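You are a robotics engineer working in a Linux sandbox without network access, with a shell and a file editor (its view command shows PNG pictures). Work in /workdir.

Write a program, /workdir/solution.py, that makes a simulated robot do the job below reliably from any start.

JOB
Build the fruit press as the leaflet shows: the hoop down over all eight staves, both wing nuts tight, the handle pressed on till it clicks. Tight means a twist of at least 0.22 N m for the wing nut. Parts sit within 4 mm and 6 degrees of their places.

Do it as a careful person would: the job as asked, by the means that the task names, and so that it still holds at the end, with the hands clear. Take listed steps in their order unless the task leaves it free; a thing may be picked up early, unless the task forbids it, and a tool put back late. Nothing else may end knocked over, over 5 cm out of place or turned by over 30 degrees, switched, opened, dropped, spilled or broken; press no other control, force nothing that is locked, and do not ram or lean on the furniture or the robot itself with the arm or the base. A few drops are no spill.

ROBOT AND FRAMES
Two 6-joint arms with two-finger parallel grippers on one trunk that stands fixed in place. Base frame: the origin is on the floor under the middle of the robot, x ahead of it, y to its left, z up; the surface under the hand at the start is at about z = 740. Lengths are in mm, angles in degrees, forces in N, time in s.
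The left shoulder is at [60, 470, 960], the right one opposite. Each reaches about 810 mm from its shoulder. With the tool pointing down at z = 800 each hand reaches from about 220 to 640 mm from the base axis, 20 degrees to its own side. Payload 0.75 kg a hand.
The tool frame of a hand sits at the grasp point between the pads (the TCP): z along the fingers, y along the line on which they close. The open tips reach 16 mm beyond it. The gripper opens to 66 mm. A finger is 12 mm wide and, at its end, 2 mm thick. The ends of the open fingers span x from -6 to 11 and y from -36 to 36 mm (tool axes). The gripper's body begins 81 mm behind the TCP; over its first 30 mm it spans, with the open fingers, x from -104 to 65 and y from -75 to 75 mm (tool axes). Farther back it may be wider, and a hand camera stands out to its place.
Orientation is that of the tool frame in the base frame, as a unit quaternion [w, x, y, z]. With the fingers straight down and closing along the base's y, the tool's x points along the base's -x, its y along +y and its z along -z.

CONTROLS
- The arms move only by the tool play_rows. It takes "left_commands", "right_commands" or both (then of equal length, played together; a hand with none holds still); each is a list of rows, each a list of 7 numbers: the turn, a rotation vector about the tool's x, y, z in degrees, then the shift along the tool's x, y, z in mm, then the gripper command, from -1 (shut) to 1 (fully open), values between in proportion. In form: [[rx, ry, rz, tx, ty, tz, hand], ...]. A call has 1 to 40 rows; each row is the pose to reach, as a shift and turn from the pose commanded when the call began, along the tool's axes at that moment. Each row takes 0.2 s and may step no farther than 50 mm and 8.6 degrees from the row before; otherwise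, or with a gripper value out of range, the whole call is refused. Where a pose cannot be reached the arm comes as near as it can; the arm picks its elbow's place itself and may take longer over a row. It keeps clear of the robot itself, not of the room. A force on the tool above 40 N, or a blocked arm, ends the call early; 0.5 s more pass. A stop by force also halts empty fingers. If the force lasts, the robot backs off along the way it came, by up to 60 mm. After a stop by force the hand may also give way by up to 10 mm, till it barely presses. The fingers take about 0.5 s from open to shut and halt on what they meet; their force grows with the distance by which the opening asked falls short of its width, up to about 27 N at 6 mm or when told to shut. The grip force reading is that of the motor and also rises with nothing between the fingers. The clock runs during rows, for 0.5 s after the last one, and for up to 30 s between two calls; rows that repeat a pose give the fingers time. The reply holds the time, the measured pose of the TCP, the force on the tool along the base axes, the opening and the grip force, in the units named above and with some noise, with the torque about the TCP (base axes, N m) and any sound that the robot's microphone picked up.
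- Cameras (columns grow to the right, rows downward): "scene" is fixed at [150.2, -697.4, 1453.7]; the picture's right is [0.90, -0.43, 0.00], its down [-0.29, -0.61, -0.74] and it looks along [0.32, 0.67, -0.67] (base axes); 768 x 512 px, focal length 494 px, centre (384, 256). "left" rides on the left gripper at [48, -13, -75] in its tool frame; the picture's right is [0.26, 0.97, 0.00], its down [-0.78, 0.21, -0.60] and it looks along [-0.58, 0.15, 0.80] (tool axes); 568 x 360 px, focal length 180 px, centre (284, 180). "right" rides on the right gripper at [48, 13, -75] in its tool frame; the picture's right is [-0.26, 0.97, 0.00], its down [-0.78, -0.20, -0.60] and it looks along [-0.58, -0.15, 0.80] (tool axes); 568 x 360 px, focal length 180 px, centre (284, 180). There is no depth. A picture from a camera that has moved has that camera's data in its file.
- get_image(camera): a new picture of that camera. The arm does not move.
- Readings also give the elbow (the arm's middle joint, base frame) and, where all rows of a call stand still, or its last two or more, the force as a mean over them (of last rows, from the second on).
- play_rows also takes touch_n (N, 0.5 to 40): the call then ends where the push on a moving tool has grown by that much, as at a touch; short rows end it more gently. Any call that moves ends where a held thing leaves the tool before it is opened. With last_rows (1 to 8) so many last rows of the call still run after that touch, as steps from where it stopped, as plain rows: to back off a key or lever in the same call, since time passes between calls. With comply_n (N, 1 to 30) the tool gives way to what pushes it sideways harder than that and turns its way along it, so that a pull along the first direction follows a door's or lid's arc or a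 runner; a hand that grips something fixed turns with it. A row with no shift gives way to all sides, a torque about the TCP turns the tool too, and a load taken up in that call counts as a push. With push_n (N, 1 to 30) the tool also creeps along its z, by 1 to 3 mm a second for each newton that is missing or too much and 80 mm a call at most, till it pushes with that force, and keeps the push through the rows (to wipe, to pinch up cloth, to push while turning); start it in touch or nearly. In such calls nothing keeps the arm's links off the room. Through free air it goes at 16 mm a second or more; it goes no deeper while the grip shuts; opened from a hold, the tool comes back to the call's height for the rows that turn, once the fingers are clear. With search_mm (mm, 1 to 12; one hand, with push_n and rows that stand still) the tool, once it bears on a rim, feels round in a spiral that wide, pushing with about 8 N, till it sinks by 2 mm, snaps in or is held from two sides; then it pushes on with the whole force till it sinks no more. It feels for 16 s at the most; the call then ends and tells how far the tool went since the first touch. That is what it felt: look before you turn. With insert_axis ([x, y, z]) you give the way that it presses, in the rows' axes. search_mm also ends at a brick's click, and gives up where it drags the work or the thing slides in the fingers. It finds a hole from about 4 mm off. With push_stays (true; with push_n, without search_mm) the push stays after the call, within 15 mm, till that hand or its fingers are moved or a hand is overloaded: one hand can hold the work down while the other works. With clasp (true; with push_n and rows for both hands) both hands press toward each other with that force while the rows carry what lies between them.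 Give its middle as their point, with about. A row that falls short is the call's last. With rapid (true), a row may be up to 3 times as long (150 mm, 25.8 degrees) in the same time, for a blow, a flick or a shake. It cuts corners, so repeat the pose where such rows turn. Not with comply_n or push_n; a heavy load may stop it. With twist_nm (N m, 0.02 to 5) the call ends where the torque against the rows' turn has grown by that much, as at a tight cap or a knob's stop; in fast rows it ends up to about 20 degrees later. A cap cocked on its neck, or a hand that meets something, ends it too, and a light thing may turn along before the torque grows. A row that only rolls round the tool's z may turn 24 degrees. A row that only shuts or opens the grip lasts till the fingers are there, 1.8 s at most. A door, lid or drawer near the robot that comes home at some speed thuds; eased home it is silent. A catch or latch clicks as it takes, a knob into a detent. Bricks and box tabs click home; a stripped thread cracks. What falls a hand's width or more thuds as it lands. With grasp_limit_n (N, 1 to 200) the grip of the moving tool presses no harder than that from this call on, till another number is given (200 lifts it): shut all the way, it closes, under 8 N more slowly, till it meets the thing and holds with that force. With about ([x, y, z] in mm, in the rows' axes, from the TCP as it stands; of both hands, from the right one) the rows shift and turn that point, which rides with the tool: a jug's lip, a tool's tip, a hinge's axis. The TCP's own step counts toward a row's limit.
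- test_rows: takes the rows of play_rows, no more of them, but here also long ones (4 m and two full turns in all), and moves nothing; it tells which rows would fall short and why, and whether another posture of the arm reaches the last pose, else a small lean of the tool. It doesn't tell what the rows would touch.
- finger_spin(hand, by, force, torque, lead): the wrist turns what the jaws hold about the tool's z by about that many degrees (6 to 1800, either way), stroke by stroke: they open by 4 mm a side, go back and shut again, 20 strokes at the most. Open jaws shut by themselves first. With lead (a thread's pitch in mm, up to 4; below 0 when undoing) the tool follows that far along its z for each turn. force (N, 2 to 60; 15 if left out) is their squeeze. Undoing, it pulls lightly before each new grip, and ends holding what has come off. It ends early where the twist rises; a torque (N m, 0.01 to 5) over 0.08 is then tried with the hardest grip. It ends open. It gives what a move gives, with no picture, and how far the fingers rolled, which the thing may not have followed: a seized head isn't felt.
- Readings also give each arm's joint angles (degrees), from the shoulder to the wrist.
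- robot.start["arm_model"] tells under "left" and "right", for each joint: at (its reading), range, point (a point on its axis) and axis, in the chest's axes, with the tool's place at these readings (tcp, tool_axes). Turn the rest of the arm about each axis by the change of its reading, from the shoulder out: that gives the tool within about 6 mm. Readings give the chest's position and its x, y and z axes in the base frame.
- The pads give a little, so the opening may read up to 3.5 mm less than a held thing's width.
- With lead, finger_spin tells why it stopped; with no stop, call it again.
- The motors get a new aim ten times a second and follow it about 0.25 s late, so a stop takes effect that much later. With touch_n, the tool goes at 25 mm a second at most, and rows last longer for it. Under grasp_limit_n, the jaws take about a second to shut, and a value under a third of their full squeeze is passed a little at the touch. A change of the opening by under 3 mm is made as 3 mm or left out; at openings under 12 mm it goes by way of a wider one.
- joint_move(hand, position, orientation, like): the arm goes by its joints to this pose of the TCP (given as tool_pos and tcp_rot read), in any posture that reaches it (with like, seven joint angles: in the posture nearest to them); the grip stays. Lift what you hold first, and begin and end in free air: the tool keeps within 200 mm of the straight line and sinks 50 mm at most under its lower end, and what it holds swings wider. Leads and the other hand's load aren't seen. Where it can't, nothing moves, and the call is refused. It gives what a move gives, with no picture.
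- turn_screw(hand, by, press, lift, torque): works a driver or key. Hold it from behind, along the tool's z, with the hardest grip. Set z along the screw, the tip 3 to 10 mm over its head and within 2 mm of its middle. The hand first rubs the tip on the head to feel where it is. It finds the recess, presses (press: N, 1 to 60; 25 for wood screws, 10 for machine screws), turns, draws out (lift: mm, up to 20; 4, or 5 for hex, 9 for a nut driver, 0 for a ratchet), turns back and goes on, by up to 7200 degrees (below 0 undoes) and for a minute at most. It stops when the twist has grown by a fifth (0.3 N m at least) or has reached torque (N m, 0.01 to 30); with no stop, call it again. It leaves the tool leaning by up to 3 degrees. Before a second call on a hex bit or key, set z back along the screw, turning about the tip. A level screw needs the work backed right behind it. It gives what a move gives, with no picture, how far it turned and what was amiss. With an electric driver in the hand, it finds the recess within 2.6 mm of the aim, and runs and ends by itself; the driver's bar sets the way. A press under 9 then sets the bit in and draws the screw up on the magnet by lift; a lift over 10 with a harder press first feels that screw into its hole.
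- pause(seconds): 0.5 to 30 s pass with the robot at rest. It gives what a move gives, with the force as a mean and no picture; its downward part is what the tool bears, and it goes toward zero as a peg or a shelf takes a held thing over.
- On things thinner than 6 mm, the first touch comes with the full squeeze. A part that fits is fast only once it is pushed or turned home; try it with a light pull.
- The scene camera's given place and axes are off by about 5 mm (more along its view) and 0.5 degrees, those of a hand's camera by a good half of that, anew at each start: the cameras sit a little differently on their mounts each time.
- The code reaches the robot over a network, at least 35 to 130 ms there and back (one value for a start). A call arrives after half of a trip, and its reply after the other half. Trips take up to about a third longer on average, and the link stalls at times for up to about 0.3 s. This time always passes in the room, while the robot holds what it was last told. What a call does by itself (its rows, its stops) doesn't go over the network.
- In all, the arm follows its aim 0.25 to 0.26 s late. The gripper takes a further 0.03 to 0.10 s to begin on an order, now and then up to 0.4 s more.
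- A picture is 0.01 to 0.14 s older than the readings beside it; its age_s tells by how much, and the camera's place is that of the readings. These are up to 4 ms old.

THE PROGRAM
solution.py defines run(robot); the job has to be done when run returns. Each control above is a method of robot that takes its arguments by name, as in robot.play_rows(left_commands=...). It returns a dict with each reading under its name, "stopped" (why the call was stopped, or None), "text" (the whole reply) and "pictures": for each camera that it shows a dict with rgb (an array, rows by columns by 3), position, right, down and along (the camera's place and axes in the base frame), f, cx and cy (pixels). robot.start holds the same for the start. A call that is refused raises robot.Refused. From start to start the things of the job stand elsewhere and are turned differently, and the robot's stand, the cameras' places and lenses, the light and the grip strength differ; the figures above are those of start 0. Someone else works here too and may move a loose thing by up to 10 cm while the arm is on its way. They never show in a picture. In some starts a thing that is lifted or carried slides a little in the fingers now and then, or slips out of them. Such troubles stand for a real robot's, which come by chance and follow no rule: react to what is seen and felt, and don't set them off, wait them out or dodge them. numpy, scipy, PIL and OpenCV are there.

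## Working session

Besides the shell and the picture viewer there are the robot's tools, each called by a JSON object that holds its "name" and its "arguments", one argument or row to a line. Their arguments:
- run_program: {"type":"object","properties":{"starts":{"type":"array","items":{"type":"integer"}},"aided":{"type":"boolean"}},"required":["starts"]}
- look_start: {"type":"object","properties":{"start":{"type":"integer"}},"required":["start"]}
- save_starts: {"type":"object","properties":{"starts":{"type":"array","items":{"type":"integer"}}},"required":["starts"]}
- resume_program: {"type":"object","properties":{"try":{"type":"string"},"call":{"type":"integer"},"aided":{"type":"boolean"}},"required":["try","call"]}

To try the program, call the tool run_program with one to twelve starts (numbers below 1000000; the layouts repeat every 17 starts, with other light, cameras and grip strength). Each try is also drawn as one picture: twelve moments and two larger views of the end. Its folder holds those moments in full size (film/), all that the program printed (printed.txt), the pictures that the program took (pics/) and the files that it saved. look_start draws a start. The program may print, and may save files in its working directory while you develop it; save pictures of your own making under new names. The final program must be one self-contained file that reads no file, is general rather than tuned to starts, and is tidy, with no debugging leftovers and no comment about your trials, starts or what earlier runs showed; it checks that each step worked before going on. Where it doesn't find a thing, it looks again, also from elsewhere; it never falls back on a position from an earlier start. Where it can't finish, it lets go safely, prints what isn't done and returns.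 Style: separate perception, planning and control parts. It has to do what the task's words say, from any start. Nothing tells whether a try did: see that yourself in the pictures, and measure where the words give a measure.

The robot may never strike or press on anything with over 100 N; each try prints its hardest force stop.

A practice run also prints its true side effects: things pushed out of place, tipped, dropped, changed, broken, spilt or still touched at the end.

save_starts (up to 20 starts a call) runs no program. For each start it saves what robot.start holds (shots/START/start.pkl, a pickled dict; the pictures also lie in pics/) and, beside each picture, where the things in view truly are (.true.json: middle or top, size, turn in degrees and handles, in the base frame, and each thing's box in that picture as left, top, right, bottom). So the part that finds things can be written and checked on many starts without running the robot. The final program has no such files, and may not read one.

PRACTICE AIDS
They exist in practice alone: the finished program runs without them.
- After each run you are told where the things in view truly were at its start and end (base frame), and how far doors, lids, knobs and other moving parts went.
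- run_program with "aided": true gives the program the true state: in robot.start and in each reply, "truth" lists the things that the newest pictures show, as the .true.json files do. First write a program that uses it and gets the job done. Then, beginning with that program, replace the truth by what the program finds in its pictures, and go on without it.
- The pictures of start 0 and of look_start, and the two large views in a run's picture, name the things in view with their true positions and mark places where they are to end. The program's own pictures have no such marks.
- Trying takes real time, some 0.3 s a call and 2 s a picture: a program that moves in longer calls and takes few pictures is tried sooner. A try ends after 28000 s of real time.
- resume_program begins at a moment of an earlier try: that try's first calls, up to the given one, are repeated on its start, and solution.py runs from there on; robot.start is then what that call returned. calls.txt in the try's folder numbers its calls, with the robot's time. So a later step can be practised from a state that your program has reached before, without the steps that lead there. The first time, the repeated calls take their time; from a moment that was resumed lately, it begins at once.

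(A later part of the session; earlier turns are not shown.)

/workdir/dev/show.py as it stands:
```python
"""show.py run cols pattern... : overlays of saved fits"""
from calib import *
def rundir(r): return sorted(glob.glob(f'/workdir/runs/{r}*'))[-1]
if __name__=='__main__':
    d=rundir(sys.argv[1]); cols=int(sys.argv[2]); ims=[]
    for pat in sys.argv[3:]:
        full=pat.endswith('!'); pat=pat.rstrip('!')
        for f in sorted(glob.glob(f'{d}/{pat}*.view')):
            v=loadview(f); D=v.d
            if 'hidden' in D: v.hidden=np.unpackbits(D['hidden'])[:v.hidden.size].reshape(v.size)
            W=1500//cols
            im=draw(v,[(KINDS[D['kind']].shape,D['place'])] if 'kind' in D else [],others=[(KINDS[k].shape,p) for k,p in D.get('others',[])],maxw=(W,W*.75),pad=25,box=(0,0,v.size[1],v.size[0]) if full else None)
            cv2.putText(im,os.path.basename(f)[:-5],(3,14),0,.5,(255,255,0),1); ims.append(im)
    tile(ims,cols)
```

```bash
cd /workdir; tail -n +27 runs/013_start13/log.txt | cut -c1-130; cd dev; python3 show.py 013 4 005 006 007 008 009
```

```text
51 track nut 0.69 90 moved [-4.4 -1.1  1.6] [-0.1  0.  -0.3] 0.02
52   step to [313.4  45.1 771.6] miss [ 3.5 -1.   1.7] F [0.1 0.2 1.4] gap 65.9
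53   step to [313.4  45.1 771.6] miss [ 1.7 -1.2 -0.4] F [ 1.1 -0.5  1.9] gap 65.9
54 track nut 0.66 108 moved [-0.3  0.7  0.5] [ 0.   0.  -0.1] 0.01
55   step to [313.1  45.7 757.2] miss [ 0.1 -0.9  1.9] F [ 0.9 -0.1  2.1] gap 65.9
56   step to [313.1  45.7 747.2] miss [-0.6 -0.3  0.3] F [ 0.5 -0.3  1.2] gap 65.9
59   step to [304.3  32.4 781.2] miss [ -2.3   4.  -10.7] F [ 2.3 -2.6 -3.2] gap 40.5
61 held nut 0.66 112 [ 0.6  0.2 -0.6  0.5 -0.8 -1.4]
62   step to [328.2 232.8 757. ] miss [-4.   3.9 -2.3] F [-2.8  2.8  2. ] gap 40.5
63   step to [328.2 232.8 757. ] miss [ 0.3  0.9 -2. ] F [-1.8  1.6  0.9] gap 40.5
64 held nut 0.66 111 [ 0.8  0.2 -0.9  0.7 -0.3 -1.4]
65   step to [328.2 232.8 753. ] miss [0.  1.4 0.2] F [-1.6  2.6  1.1] gap 40.5
66   step to [328.2 232.8 753. ] miss [ 2.7 -1.   0.1] F [ 1.5 -0.9  0.4] gap 40.5
67   step to [328.2 232.8 753. ] miss [ 0.8 -1.  -0.9] F [ 3.  -1.5 -0.8] gap 40.5
68   step to [328.2 232.8 753. ] miss [ 0.8 -0.9 -1. ] F [ 2.7 -2.8  0.5] gap 40.5
69   step to [328.2 232.8 751. ] miss [ 0.7 -1.   1. ] F [ 1.5 -0.8  0.3] gap 40.5
70   step to [328.2 232.8 749. ] miss [ 0.6 -1.   3. ] F [ 3.2 -0.5  2.2] gap 40.5
71   step to [328.2 232.8 749. ] miss [ 0.5 -0.9  3. ] F [-1.2  3.   5.8] gap 40.5
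72   step to [328.2 232.8 749. ] miss [ 0.5 -0.9  2.9] F [-2.5  2.   8.2] gap 40.5
73   step to [328.2 232.8 749. ] miss [ 0.6 -1.   2.9] F [-0.5  2.1 10.5] gap 40.5
74 held nut 0.66 111 [ 0.9  0.1 -1.1  0.4 -0.3 -1.5]
75   step to [328.2 232.8 757. ] miss [-2.7  0.7 -3.4] F [ 2.2 -2.5 -2.8] gap 40.5
76   step to [328.2 232.8 757. ] miss [-1.2 -0.3 -1.1] F [ 1.6 -2.  -3.2] gap 40.5
77 held nut 0.67 112 [ 0.8  0.2 -0.9  0.6 -0.3 -1.6]
78   step to [328.2 232.8 753. ] miss [ 0.6 -1.6  2.9] F [ 1.4 -1.6 -2.4] gap 40.5
79   step to [328.2 232.8 753. ] miss [ 2.  -1.7  3. ] F [ 1.2 -2.1 -0.5] gap 40.5
80   step to [328.2 232.8 753. ] miss [ 2.2 -0.5  2.4] F [-0.4  0.2  0.9] gap 40.5
81   step to [328.2 232.8 753. ] miss [ 1.  -0.3  1.9] F [-1.1 -0.8  2.2] gap 40.5
82   step to [328.2 232.8 751. ] miss [-0.5  1.2  1. ] F [-0.7  0.7  4.1] gap 40.5
83   step to [328.2 232.8 749. ] miss [-0.3  1.2  2.8] F [-4.3  4.4 13.7] gap 40.5
84   step to [328.2 232.8 749. ] miss [-0.3  0.7  2.5] F [-4.2  3.4 15.4] gap 40.5
85   step to [328.2 232.8 749. ] miss [-0.3  0.3  1.3] F [-4.5  3.6 14.4] gap 40.5
88   step to [316.9 242.8 767.3] miss [-1.6  2.6 -3.3] F [ 1.8 -0.7 -2.7] gap 64.5
89   step to [316.8 242.5 800.3] miss [-2.4  2.7 -3.2] F [ 0.2  0.7 -2.9] gap 64.5
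90 track nut 0.69 90 moved [-0.9 -1.8  1.7] [-0.  -0.1 -2.5] 0.01
90 left nut 0.69 [320. 240. 749.] [([322.0, 240.0, 749.0], -130.0, 90)] [([565.0, -31.0, 845.0], -90.0, 0)]
90 transfer nut left tips -90 3.54 65 65
92 track nut 0.68 90 moved [-0.8 -2.   1.5] [-0.  -0.1 -2. ] 0.01
93   step to [315.5 241.5 771.5] miss [-1.2  0.9  0.3] F [-1.5  0.8  0.8] gap 64.5
94 track nut 0.63 107 moved [-0.4  0.4  0.2] [ 0.2 -0.1 -0.6] 0.01
95   step to [315.2 241.9 756.7] miss [ 1.5 -1.6  0.9] F [-0.1 -0.5  1.3] gap 64.5
96   step to [315.2 241.9 756.7] miss [ 0.8  0.7 -0.9] F [ 1.3 -0.5  1.1] gap 64.5
97   step to [315.2 241.9 746.7] miss [ 0.3  1.  -0.4] F [-0.4 -0.1  2.6] gap 64.5
```

View /workdir/v/a.png

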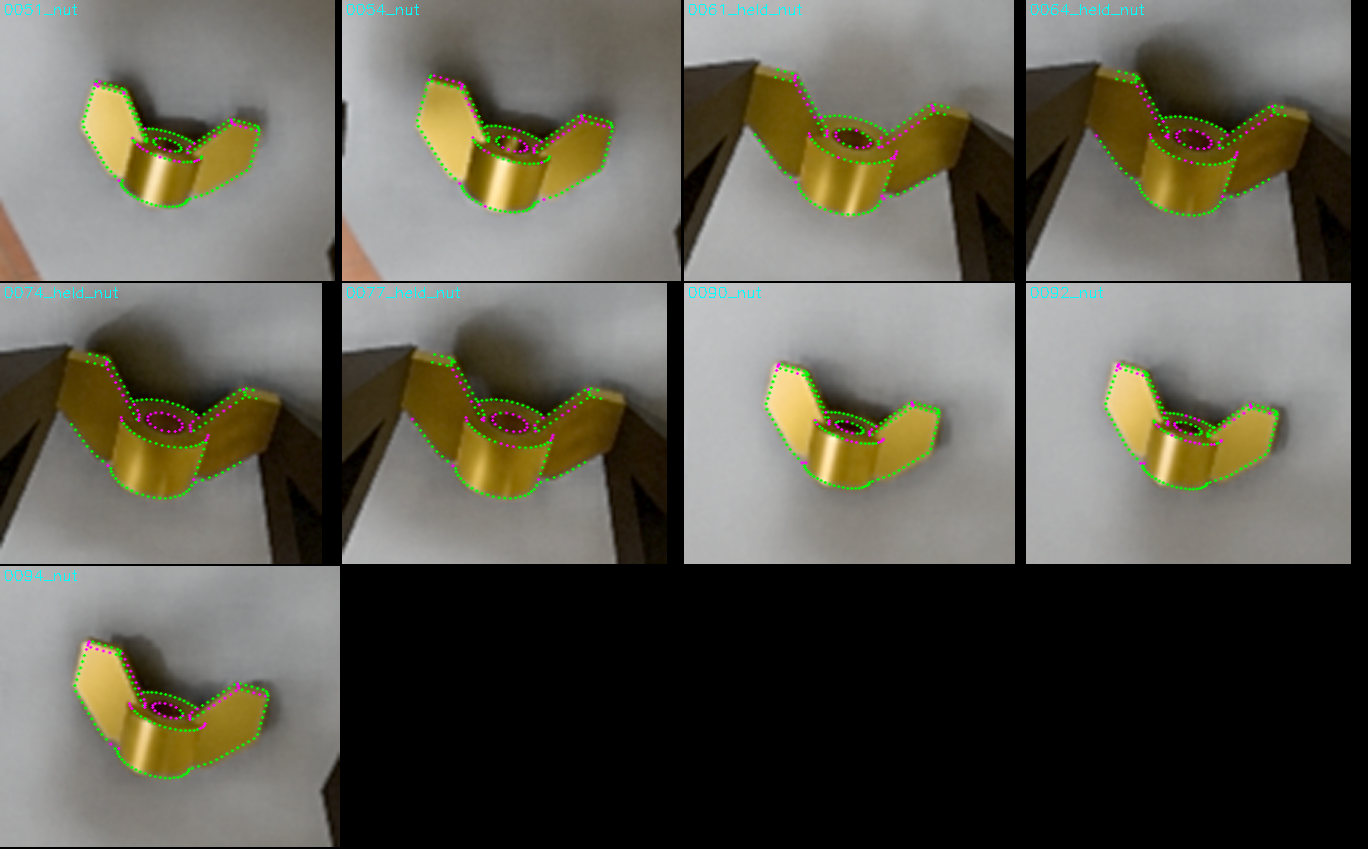

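```bash
cd /workdir && wc -l src/*.py dev/*.py && ls
```

```text
   150 src/a_geometry.py
   113 src/b_shapes.py
   174 src/c_parts.py
   236 src/d_view.py
    44 src/e_track.py
   263 src/f_plan.py
   137 src/h_control.py
   186 src/j_job.py
    30 dev/a_err.py
    25 dev/a_err2.py
    11 dev/a_s2.py
     7 dev/a_servo.py
    87 dev/base.py
    33 dev/c_finger.py
    41 dev/c_foot.py
    17 dev/c_foot2.py
    13 dev/c_foot3.py
    14 dev/c_grip.py
    62 dev/c_rest.py
    71 dev/calib.py
    61 dev/devtools.py
    39 dev/e1.py
    38 dev/e2.py
    23 dev/e3.py
    37 dev/e4.py
    23 dev/e5.py
    19 dev/e6.py
    45 dev/e7.py
    50 dev/e8.py
    15 dev/lib.py
    18 dev/mont.py
    28 dev/plan_view.py
    14 dev/show.py
     9 dev/t_draw.py
    17 dev/t_plan.py
     9 dev/world.py
    11 dev/zoom.py
  2170 total
dev
pics
runs
shots
solution.py
src
start0
v
```

```bash
cd /workdir && cat src/a_geometry.py src/b_shapes.py src/c_parts.py
```

```text
"""Builds the fruit press: strainer, eight staves, hoop, head, wing nuts, handle.

Lengths are in mm, angles in degrees, poses are 4 x 4 matrices.  The file has
five parts: geometry, perception, planning, control, and the job's steps.
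"""
import functools
import itertools
import math
import re

import cv2
import numpy as np
from scipy.optimize import least_squares
from scipy.spatial import cKDTree
from scipy.spatial.transform import Rotation

# =============================================================================
# Geometry: poses, the arms, and the shapes of the parts
# =============================================================================

HANDS = ("left", "right")
TABLE_Z = 740.0
UP = np.array([0.0, 0.0, 1.0])
inv = np.linalg.inv
norm = np.linalg.norm


def pose(rotation=np.eye(3), position=(0, 0, 0)):
    matrix = np.eye(4)
    matrix[:3, :3], matrix[:3, 3] = rotation, position
    return matrix


def shift(x=0.0, y=0.0, z=0.0):
    return pose(position=(x, y, z))


def turn(vector):
    return pose(Rotation.from_rotvec(np.array(vector, float), degrees=True).as_matrix())


def rot_about(axis, angle):
    matrix, a, b = np.eye(4), (axis + 1) % 3, (axis + 2) % 3
    matrix[a, a] = matrix[b, b] = math.cos(math.radians(angle))
    matrix[b, a] = math.sin(math.radians(angle))
    matrix[a, b] = -matrix[b, a]
    return matrix


rot_x, rot_y, rot_z = (functools.partial(rot_about, axis) for axis in range(3))


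def turn_of(matrix):
    return Rotation.from_matrix(matrix[:3, :3]).as_rotvec(degrees=True)


def apply(matrix, points):
    return np.asarray(points, float) @ matrix[:3, :3].T + matrix[:3, 3]


def unit(vector):
    return vector / np.maximum(norm(vector, axis=-1, keepdims=True), 1e-9)


def heading(vector):
    return math.degrees(math.atan2(vector[1], vector[0]))


def wrap(angle, period=360.0):
    return (angle + period / 2) % period - period / 2


def angle_between(a, b):
    return np.degrees(np.arccos(np.clip(unit(a) @ unit(b), -1, 1)))


def swing(source, target):
    """The least turn that takes one direction to another."""
    return turn(unit(np.cross(source, target)) * angle_between(source, target))


def on_table(x, y, yaw=0.0):
    return shift(x, y, TABLE_Z) @ rot_z(yaw)


def twist(matrix):
    """A small pose change as six numbers: shift, then turn."""
    return np.r_[matrix[:3, 3], turn_of(matrix)]


def untwist(vector):
    return pose(turn(vector[3:])[:3, :3], vector[:3])


def between(first, second, share):
    return first @ untwist(share * twist(inv(first) @ second))


SHOULDER = {"left": np.array([60.0, 470.0, 960.0]), "right": np.array([60.0, -470.0, 960.0])}
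SENSE = {"left": -1, "right": 1}
UPPER_ARM, FOREARM, WRIST, CRANK = 305.85, 300.0, 199.8, 11.227
JOINT_RANGE = np.array([[-60, 100], [-70, 70], [20, 150], [-120, 120], [15, 123], [-170, 170.0]])
FULL_REACH = 598.0
POINTING_DOWN = pose(np.diag([-1.0, 1.0, -1.0]))


def other(hand):
    return HANDS[hand == "left"]


def elbow_of(hand, joints):
    return shift(*SHOULDER[hand]) @ rot_z(SENSE[hand] * joints[0]) @ rot_y(joints[1] + CRANK) @ shift(z=UPPER_ARM)


def forward(hand, joints):
    sense = SENSE[hand]
    wrist = elbow_of(hand, joints) @ rot_y(joints[2] - CRANK) @ shift(z=FOREARM) @ rot_z(sense * joints[3])
    return wrist @ rot_y(joints[4]) @ rot_z(sense * joints[5]) @ shift(z=WRIST)


def stretch(hand, tool):
    """The distance from the shoulder to the wrist."""
    return norm(tool[:3, 3] - WRIST * tool[:3, 2] - SHOULDER[hand])


def inverse(hand, tool):
    """The joint angles for a tool pose with the elbow up; beyond reach, those of the straight arm."""
    sense = SENSE[hand]
    wrist = tool[:3, 3] - WRIST * tool[:3, 2] - SHOULDER[hand]
    bend = np.arccos(np.clip((wrist @ wrist - UPPER_ARM ** 2 - FOREARM ** 2) / (2 * UPPER_ARM * FOREARM), -1, 1))
    lean = np.degrees(np.arctan2(norm(wrist[:2]), wrist[2])
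                      - np.arctan2(FOREARM * np.sin(bend), UPPER_ARM + FOREARM * np.cos(bend)))
    local = (rot_z(heading(wrist)) @ rot_y(lean + np.degrees(bend))).T @ tool
    return np.array([sense * heading(wrist), lean - CRANK, np.degrees(bend) + CRANK, sense * heading(local[:2, 2]),
                     np.degrees(np.arccos(np.clip(local[2, 2], -1, 1))), sense * heading(local[2, :2] * (-1, 1))])


def allowed(joints):
    return bool((joints > JOINT_RANGE[:, 0]).all() and (joints < JOINT_RANGE[:, 1]).all())


def reachable(hand, tool):
    return stretch(hand, tool) <= FULL_REACH and allowed(inverse(hand, tool))


def outward(hand, point, lean=0.0, roll=0.0):
    """The tool at a point, pointing down but leaning away from its shoulder, then rolled."""
    away = heading(np.asarray(point, float) - SHOULDER[hand])
    return shift(*point) @ rot_z(away) @ rot_y(-lean) @ POINTING_DOWN @ rot_z(roll)


def loft(*rings):
    """A closed body through polygons that run counter-clockwise, seen from the last."""
    count = len(rings[0])
    faces = [list(range(count))[::-1], [count * (len(rings) - 1) + i for i in range(count)]]
    for level in range(len(rings) - 1):
        faces += band(level * count, (level + 1) * count, count)
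    return np.vstack(rings).astype(float), faces


def band(first, second, count):
    return [[first + i, first + (i + 1) % count, second + (i + 1) % count, second + i] for i in range(count)]


def circle(radius, z, count, phase=0.0):
    angles = np.radians(phase + 360.0 * np.arange(count) / count)
    return np.c_[radius * np.cos(angles), radius * np.sin(angles), np.full(count, z)]


def lathe(profile, count=24, phase=0.0):
    """A turned body; the profile lists (radius, z) from its underside round to its top."""
    return loft(*[circle(radius, z, count, phase) for radius, z in profile])


def ring(profile, count=48):
    vertices = np.vstack([circle(radius, z, count) for radius, z in profile])
    levels = len(profile)
    return vertices, [f for k in range(levels) for f in band(k * count, (k + 1) % levels * count, count)]


def prism(outline, low, high):
    return loft([(x, y, low) for x, y in outline], [(x, y, high) for x, y in outline])


def box(x0, x1, y0, y1, z0, z1):
    return prism([(x0, y0), (x1, y0), (x1, y1), (x0, y1)], z0, z1)


def placed(matrix, body):
    return apply(matrix, body[0]), body[1]


class Shape:
    """A part's surface as coloured bodies, with points strung along its edges."""

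    def __init__(self, bodies, spacing=2.5):
        self.vertices = np.vstack([body[0] for _, body in bodies])
        self.colours = sorted({colour for colour, _ in bodies})
        self.hulls, triangles, sides, start = [], [], {}, 0
        for colour, (vertices, faces) in bodies:
            self.hulls.append(slice(start, start + len(vertices)))
            for face in faces:
                corners = vertices[face]
                normal = unit(np.cross(corners, np.roll(corners, -1, 0)).sum(0))
                face = [start + i for i in face]
                tint = self.colours.index(colour)
                triangles += [(face[0], face[k], face[k + 1], tint) for k in range(1, len(face) - 1)]
                for a, b in zip(face, face[1:] + face[:1]):
                    sides.setdefault((min(a, b), max(a, b), tint), []).append(normal)
            start += len(vertices)
        self.triangles, self.triangle_tint = np.array(triangles)[:, :3], np.array(triangles)[:, 3]
        ends = np.array(list(sides))
        normals = np.array([pair[:2] for pair in sides.values()])
        spans = self.vertices[ends[:, 1]] - self.vertices[ends[:, 0]]
        counts = np.round(norm(spans, axis=1) / spacing + 0.2).astype(int)
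        edge = np.repeat(np.arange(len(ends)), counts)
        self.share = np.concatenate([(np.arange(n) + 0.5) / max(n, 1) for n in counts])
        self.ends = ends[edge, :2]
        self.points = self.vertices[ends[edge, 0]] + spans[edge] * self.share[:, None]
        self.steps = spans[edge] / counts[edge, None]
        self.normals, self.tint = normals[edge], ends[edge, 2]
        self.sharp = (self.normals[:, 0] * self.normals[:, 1]).sum(1) < np.cos(np.radians(35))
        self.centre = (self.vertices.min(0) + self.vertices.max(0)) / 2
        self.radius = norm(self.vertices - self.centre, axis=1).max()


    def cloud(self):
        """Points all over the surface, about 4 mm apart."""
        corners = self.vertices[self.triangles]
        areas = norm(np.cross(corners[:, 1] - corners[:, 0], corners[:, 2] - corners[:, 0]), axis=1) / 2
        corners = np.repeat(corners, np.round(areas / 8).astype(int), axis=0)
        shares = np.random.default_rng(0).dirichlet((1, 1, 1), len(corners))
        points = np.vstack([self.vertices, self.points, np.einsum("nk,nkj->nj", shares, corners)])
        return points[np.unique(np.floor(points / 4), axis=0, return_index=True)[1]]

    def boxes(self):
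        return [box(*np.c_[self.vertices[hull].min(0), self.vertices[hull].max(0)].ravel()) for hull in self.hulls]


class Solid:
    """Six-sided convex blocks, each with a margin round it, for measuring clearances."""

    def __init__(self, blocks):
        self.corners = np.vstack([vertices for (vertices, _), _ in blocks])
        self.margins = np.repeat([margin for _, margin in blocks], 8)
        planes = []
        for (vertices, faces), margin in blocks:
            for face in faces:
                normal = unit(np.cross(vertices[face], np.roll(vertices[face], -1, 0)).sum(0))
                planes.append([*normal, -(vertices @ normal).max() - margin])
        self.planes = np.array(planes, np.float32)

    def clearance(self, place, cloud, limit):
        corners = apply(place, self.corners)
        result = min(limit, (corners[:, 2] - self.margins).min() - TABLE_Z)
        border = limit + self.margins.max()
        near = cloud[((cloud > corners.min(0) - border) & (cloud < corners.max(0) + border)).all(1)]
        if len(near):
            heights = self.planes[:, :3] @ apply(inv(place), near).T.astype(np.float32) + self.planes[:, 3:]
            result = min(result, heights.reshape(-1, 6, len(near)).max(1).min())
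        return float(result)

def finger_shape(side):
    tip = [(-1.9, 0, 16.2), (8.1, 0, 16.7), (8.1, 1.6, 16.7), (-1.9, 1.6, 16.2)]
    root = [(-26.6, 6.8, -55), (22.3, 7.3, -55), (22.3, 34.2, -55), (-25, 24, -55)]
    bodies = [loft(root, tip), box(-17.8, 21.5, 7.1, 27, -85, -55),
              placed(shift(17.8, 0, -49) @ rot_x(-90), lathe([(9.4, 7.7), (9.4, 26.5)], 16))]
    if side < 0:
        bodies = [(vertices * (1, -1, 1), [face[::-1] for face in faces]) for vertices, faces in bodies]
    return bodies


FINGERS = {side: Shape([("black", body) for body in finger_shape(side)]) for side in (1, -1)}


def fingers_at(tool, gap):
    return [(FINGERS[side], tool @ shift(y=side * gap / 2)) for side in (1, -1)]


def jaws_shape(gap):
    return Shape([("black", placed(shift(y=side * gap / 2), body))
                  for side in (1, -1) for body in finger_shape(side)], 1.5)


def gripper_blocks(hand, gap):
    camera_y = 13 * SENSE[hand]
    housing = [box(-27, 32, -72, 72, -101, -76), box(38, 65, camera_y - 13, camera_y + 13, -92, -68),
               box(-104, -20, -22, 22, -137, -97), box(-27, 27, -27, 27, -170, -101), box(-33, 33, -35, 35, -230, -170)]
    blocks = [(block, 5.0) for block in housing]
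    for side in (1, -1):
        knuckle = box(8, 27, *sorted((7 * side, 27 * side)), -59, -40)
        for block in (*finger_shape(side)[:2], knuckle):
            blocks.append((placed(shift(y=side * gap / 2), block), 0.0))
    return blocks


@functools.lru_cache(maxsize=None)
def gripper_solid(hand, gap):
    return Solid(gripper_blocks(hand, gap))


FOREARM_SOLID = Solid([(box(-28, 28, -30, 30, 0, FOREARM), 5.0)])
FINGERTIP = np.array([3.0, 0.0, 16.0])

POST_X, POST_TOP, SHOULDER_Z, RIM_RADIUS, RIM_TOP = 100.8, 211.0, 185.8, 82.4, 61.6
FLOOR_Z, WALL_TOP, POCKET_RADIUS = 49.8, 65.8, 55.2


def foot_shape():
    def octagon(profile):
        return placed(rot_z(22.5), ring([(r / np.cos(np.pi / 8), z) for r, z in profile], 8))

    def wedge(inner, outer, half, z):
        return [(inner, -0.3, z), (outer, -half, z), (outer, half, z), (inner, 0.3, z)]

    def pad(inner, outer, half, z):
        return [(inner, -half, z), (outer, -half, z), (outer, half, z), (inner, half, z)]

    def spout(y, half, low, high):
        return [(-half, y, low), (half, y, low), (half, y, high), (-half, y, high)]

    red = [lathe([(75.9, 36.1), (85.4, 49.2), (85.4, RIM_TOP), (79.3, RIM_TOP), (79.3, FLOOR_Z)], 48),
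           octagon([(49.9, FLOOR_Z), (49.9, 62.4), (48.2, WALL_TOP), (46.3, WALL_TOP), (46.3, FLOOR_Z)]),
           octagon([(64.6, FLOOR_Z), (64.6, WALL_TOP), (62.8, WALL_TOP), (60.5, 62.1), (60.5, FLOOR_Z)]),
           loft(spout(-81.4, 16, 42, 59.4), spout(-112.6, 7.1, 42.5, 47))]
    red += [placed(rot_z(22.5 + 45 * k), loft(wedge(48.3, 63.1, 6.7, 61.8), wedge(51.4, 63.6, 5.4, WALL_TOP)))
            for k in range(8)]
    red += [placed(rot_z(45 + 90 * k), loft(pad(89.4, 107.2, 9.3, 3), pad(54.5, 75.8, 12.2, 38))) for k in range(4)]
    red += [placed(rot_z(a), box(82.4, 114, -12.9, 12.9, 41.5, 59.1)) for a in (0, 180)]
    pads = [placed(rot_z(45 + 90 * k) @ shift(98.5), lathe([(14.1, 0), (14.1, 3)], 16)) for k in range(4)]
    post = lathe([(7, 59.1), (7, SHOULDER_Z), (4, SHOULDER_Z), (4, POST_TOP - 1), (3, POST_TOP)], 16)
    return Shape([("red", body) for body in red] + [("black", body) for body in pads]
                 + [("steel", placed(shift(x), post)) for x in (POST_X, -POST_X)])


def rack_shape():
    walls = [box(x - 21.9, x + 21.9, y + side * 10 - 3.3, y + side * 10 + 3.3, 11.5, 26)
             for x, y in RACK_SLOTS for side in (1, -1)]
    return Shape([("wood", body) for body in [box(-64.7, 64.7, -94.7, 94.7, 0, 11.5), *walls]])


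def head_shape():
    spindle = lathe([(7.3, 10.2), (7.3, PEG_ROOT), (4.9, PEG_ROOT), (4.9, 117.3), (3.4, PEG_TOP)], 16)
    holes = [("hole", placed(shift(x), lathe([(4.6, BAR_TOP - 0.1), (4.6, BAR_TOP + 0.1)], 12)))
             for x in (POST_X, -POST_X)]
    return Shape([("wood", lathe([(46, 0), (46, 10.2)], 40)), ("red", box(-116, 116, -13.8, 13.8, BAR_LOW, BAR_TOP)),
                  ("red", lathe([(13.8, 48.5), (13.8, 75.1)])), ("steel", spindle), *holes])


def nut_shape():
    wing = prism([(8.7, 0.1), (13.6, 3.7), (20.9, 12.2), (19.8, 21.8), (13.1, 21.7), (5.2, 11.9)], -1.8, 1.8)
    return Shape([("brass", ring([(5.3, 0), (9, 0), (9, 12.1), (3.6, 12.1)], 16))]
                 + [("brass", placed(rot_z(a) @ rot_x(90), wing)) for a in (0, 180)], 1.5)


def handle_shape():
    def section(scale, y):
        corners = [(-5, -6), (5, -6), (7, -4), (7, 4), (5, 6), (-5, 6), (-7, 4), (-7, -4)]
        return [(x * scale, y, 10 + z * scale) for x, z in corners]

    bar = loft(section(0.75, 55), section(1, 53), section(1, -53), section(0.75, -55))
    return Shape([("black", lathe([(12.9, 0), (12.9, 19.5), (6.5, 23)], 20)), ("black", bar)], 2.0)


RACK_SLOTS = [(x, y) for x in (-35, 35) for y in (-75, -25, 25, 75)]
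BAR_LOW, BAR_TOP, PEG_ROOT, PEG_TOP = 49.7, 62.5, 105.3, 121.0
FOOT, RACK, HEAD, NUT, HANDLE = foot_shape(), rack_shape(), head_shape(), nut_shape(), handle_shape()
STAVE = Shape([("wood", box(-17, 17, -5, 5, 0, 100))], 2.0)
HOOP = Shape([("black", ring([(66, 0), (69.5, 0), (69.5, 18), (51.3, 18), (51.3, 15)]))])
DISC = Shape([("steel", lathe([(44.5, 0), (44.5, 2)], 40)), ("steel", lathe([(7, 2), (7, 25), (6, 26)], 16))])



class Grasp:
    """A way to hold a part: the tool's pose in the part's frame.  A lean above 0 puts the camera underneath."""

    def __init__(self, name, centre, yaw, width, depth, lean, cost):
        self.name, self.width, self.lean, self.cost = name, width, lean, cost
        self.tool = (shift(*centre) @ rot_z(yaw) @ POINTING_DOWN @ rot_y(-lean)
                     @ shift(z=depth) @ shift(*-FINGERTIP))


def pinch(name, centre, yaw, width, depth, leans, cost=0.0, best=5.0):
    """The grasps that close on the same spots; the tips reach so deep past the centre."""
    return [Grasp(name, centre, yaw, width, depth, lean, cost + (0 if best is None else ((lean - best) / 25) ** 2))
            for lean in leans]


def turns(count):
    return [rot_z(360 * k / count) for k in range(count)]


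class Kind:
    """A kind of part: its shape and colour, the turns that leave it the same, and how it can be held."""

    def __init__(self, name, shape, colour, symmetry, grasps=()):
        self.name, self.shape, self.colour, self.symmetry, self.grasps = name, shape, colour, symmetry, grasps


KINDS = {kind.name: kind for kind in [
    Kind("foot", FOOT, "red", turns(1)),
    Kind("rack", RACK, "wood", turns(2)),
    Kind("disc", DISC, "steel", turns(24), pinch("knob", (0, 0, 17), 0, 14, 9, range(-10, 51, 10))),
    Kind("stave", STAVE, "wood", turns(2),
         pinch("faces", (0, 0, 91), 0, 10, 10, range(-15, 41, 5))
         + pinch("edges", (0, 0, 91), 90, 34, 10, range(-15, 41, 5))),
    Kind("hoop", HOOP, "black", turns(24),
         [grasp for yaw in (90, -90) for grasp in pinch("wall", (60.4, 0, 12), yaw, 18, 6, range(-10, 41, 10))]),
    Kind("head", HEAD, "red", turns(2),
         [grasp for yaw in range(0, 180, 15) for grasp in pinch("boss", (0, 0, 70), yaw, 27.6, 5, range(-10, 41, 10))]),
    Kind("nut", NUT, "brass", turns(2),
         pinch("tips", (0, 0, 16), 90, 41, 4, range(-140, 141, 5), best=None)),
    Kind("handle", HANDLE, "black", turns(2), pinch("hub", (0, 0, 13), 90, 26, 7, range(-10, 51, 10))
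         + pinch("bar", (0, -35, 11), 90, 14, 5, range(-40, 51, 10), 8)
         + pinch("bar", (0, 35, 11), 90, 14, 5, range(-40, 51, 10), 8)),
]}


class Thing:
    """A part as last seen.  rest is its pose over the spot that it stands on; doubt, how far off it may be."""

    def __init__(self, kind, place, rest=np.eye(4), doubt=8.0):
        self.kind, self.shape, self.colour = KINDS[kind], KINDS[kind].shape, KINDS[kind].colour
        self.place, self.rest, self.doubt = place, rest, doubt
        self.seat = None

    @property
    def centre(self):
        return apply(self.place, self.shape.centre)

    def levelled(self):
        """The nearest pose in which it rests as it should."""
        turned = self.place @ inv(self.rest)
        level = on_table(0, 0, heading((turned[0, 0] + turned[1, 1], turned[1, 0] - turned[0, 1]))) @ self.rest
        return shift(*(self.centre - apply(level, self.shape.centre))[:2]) @ level
```

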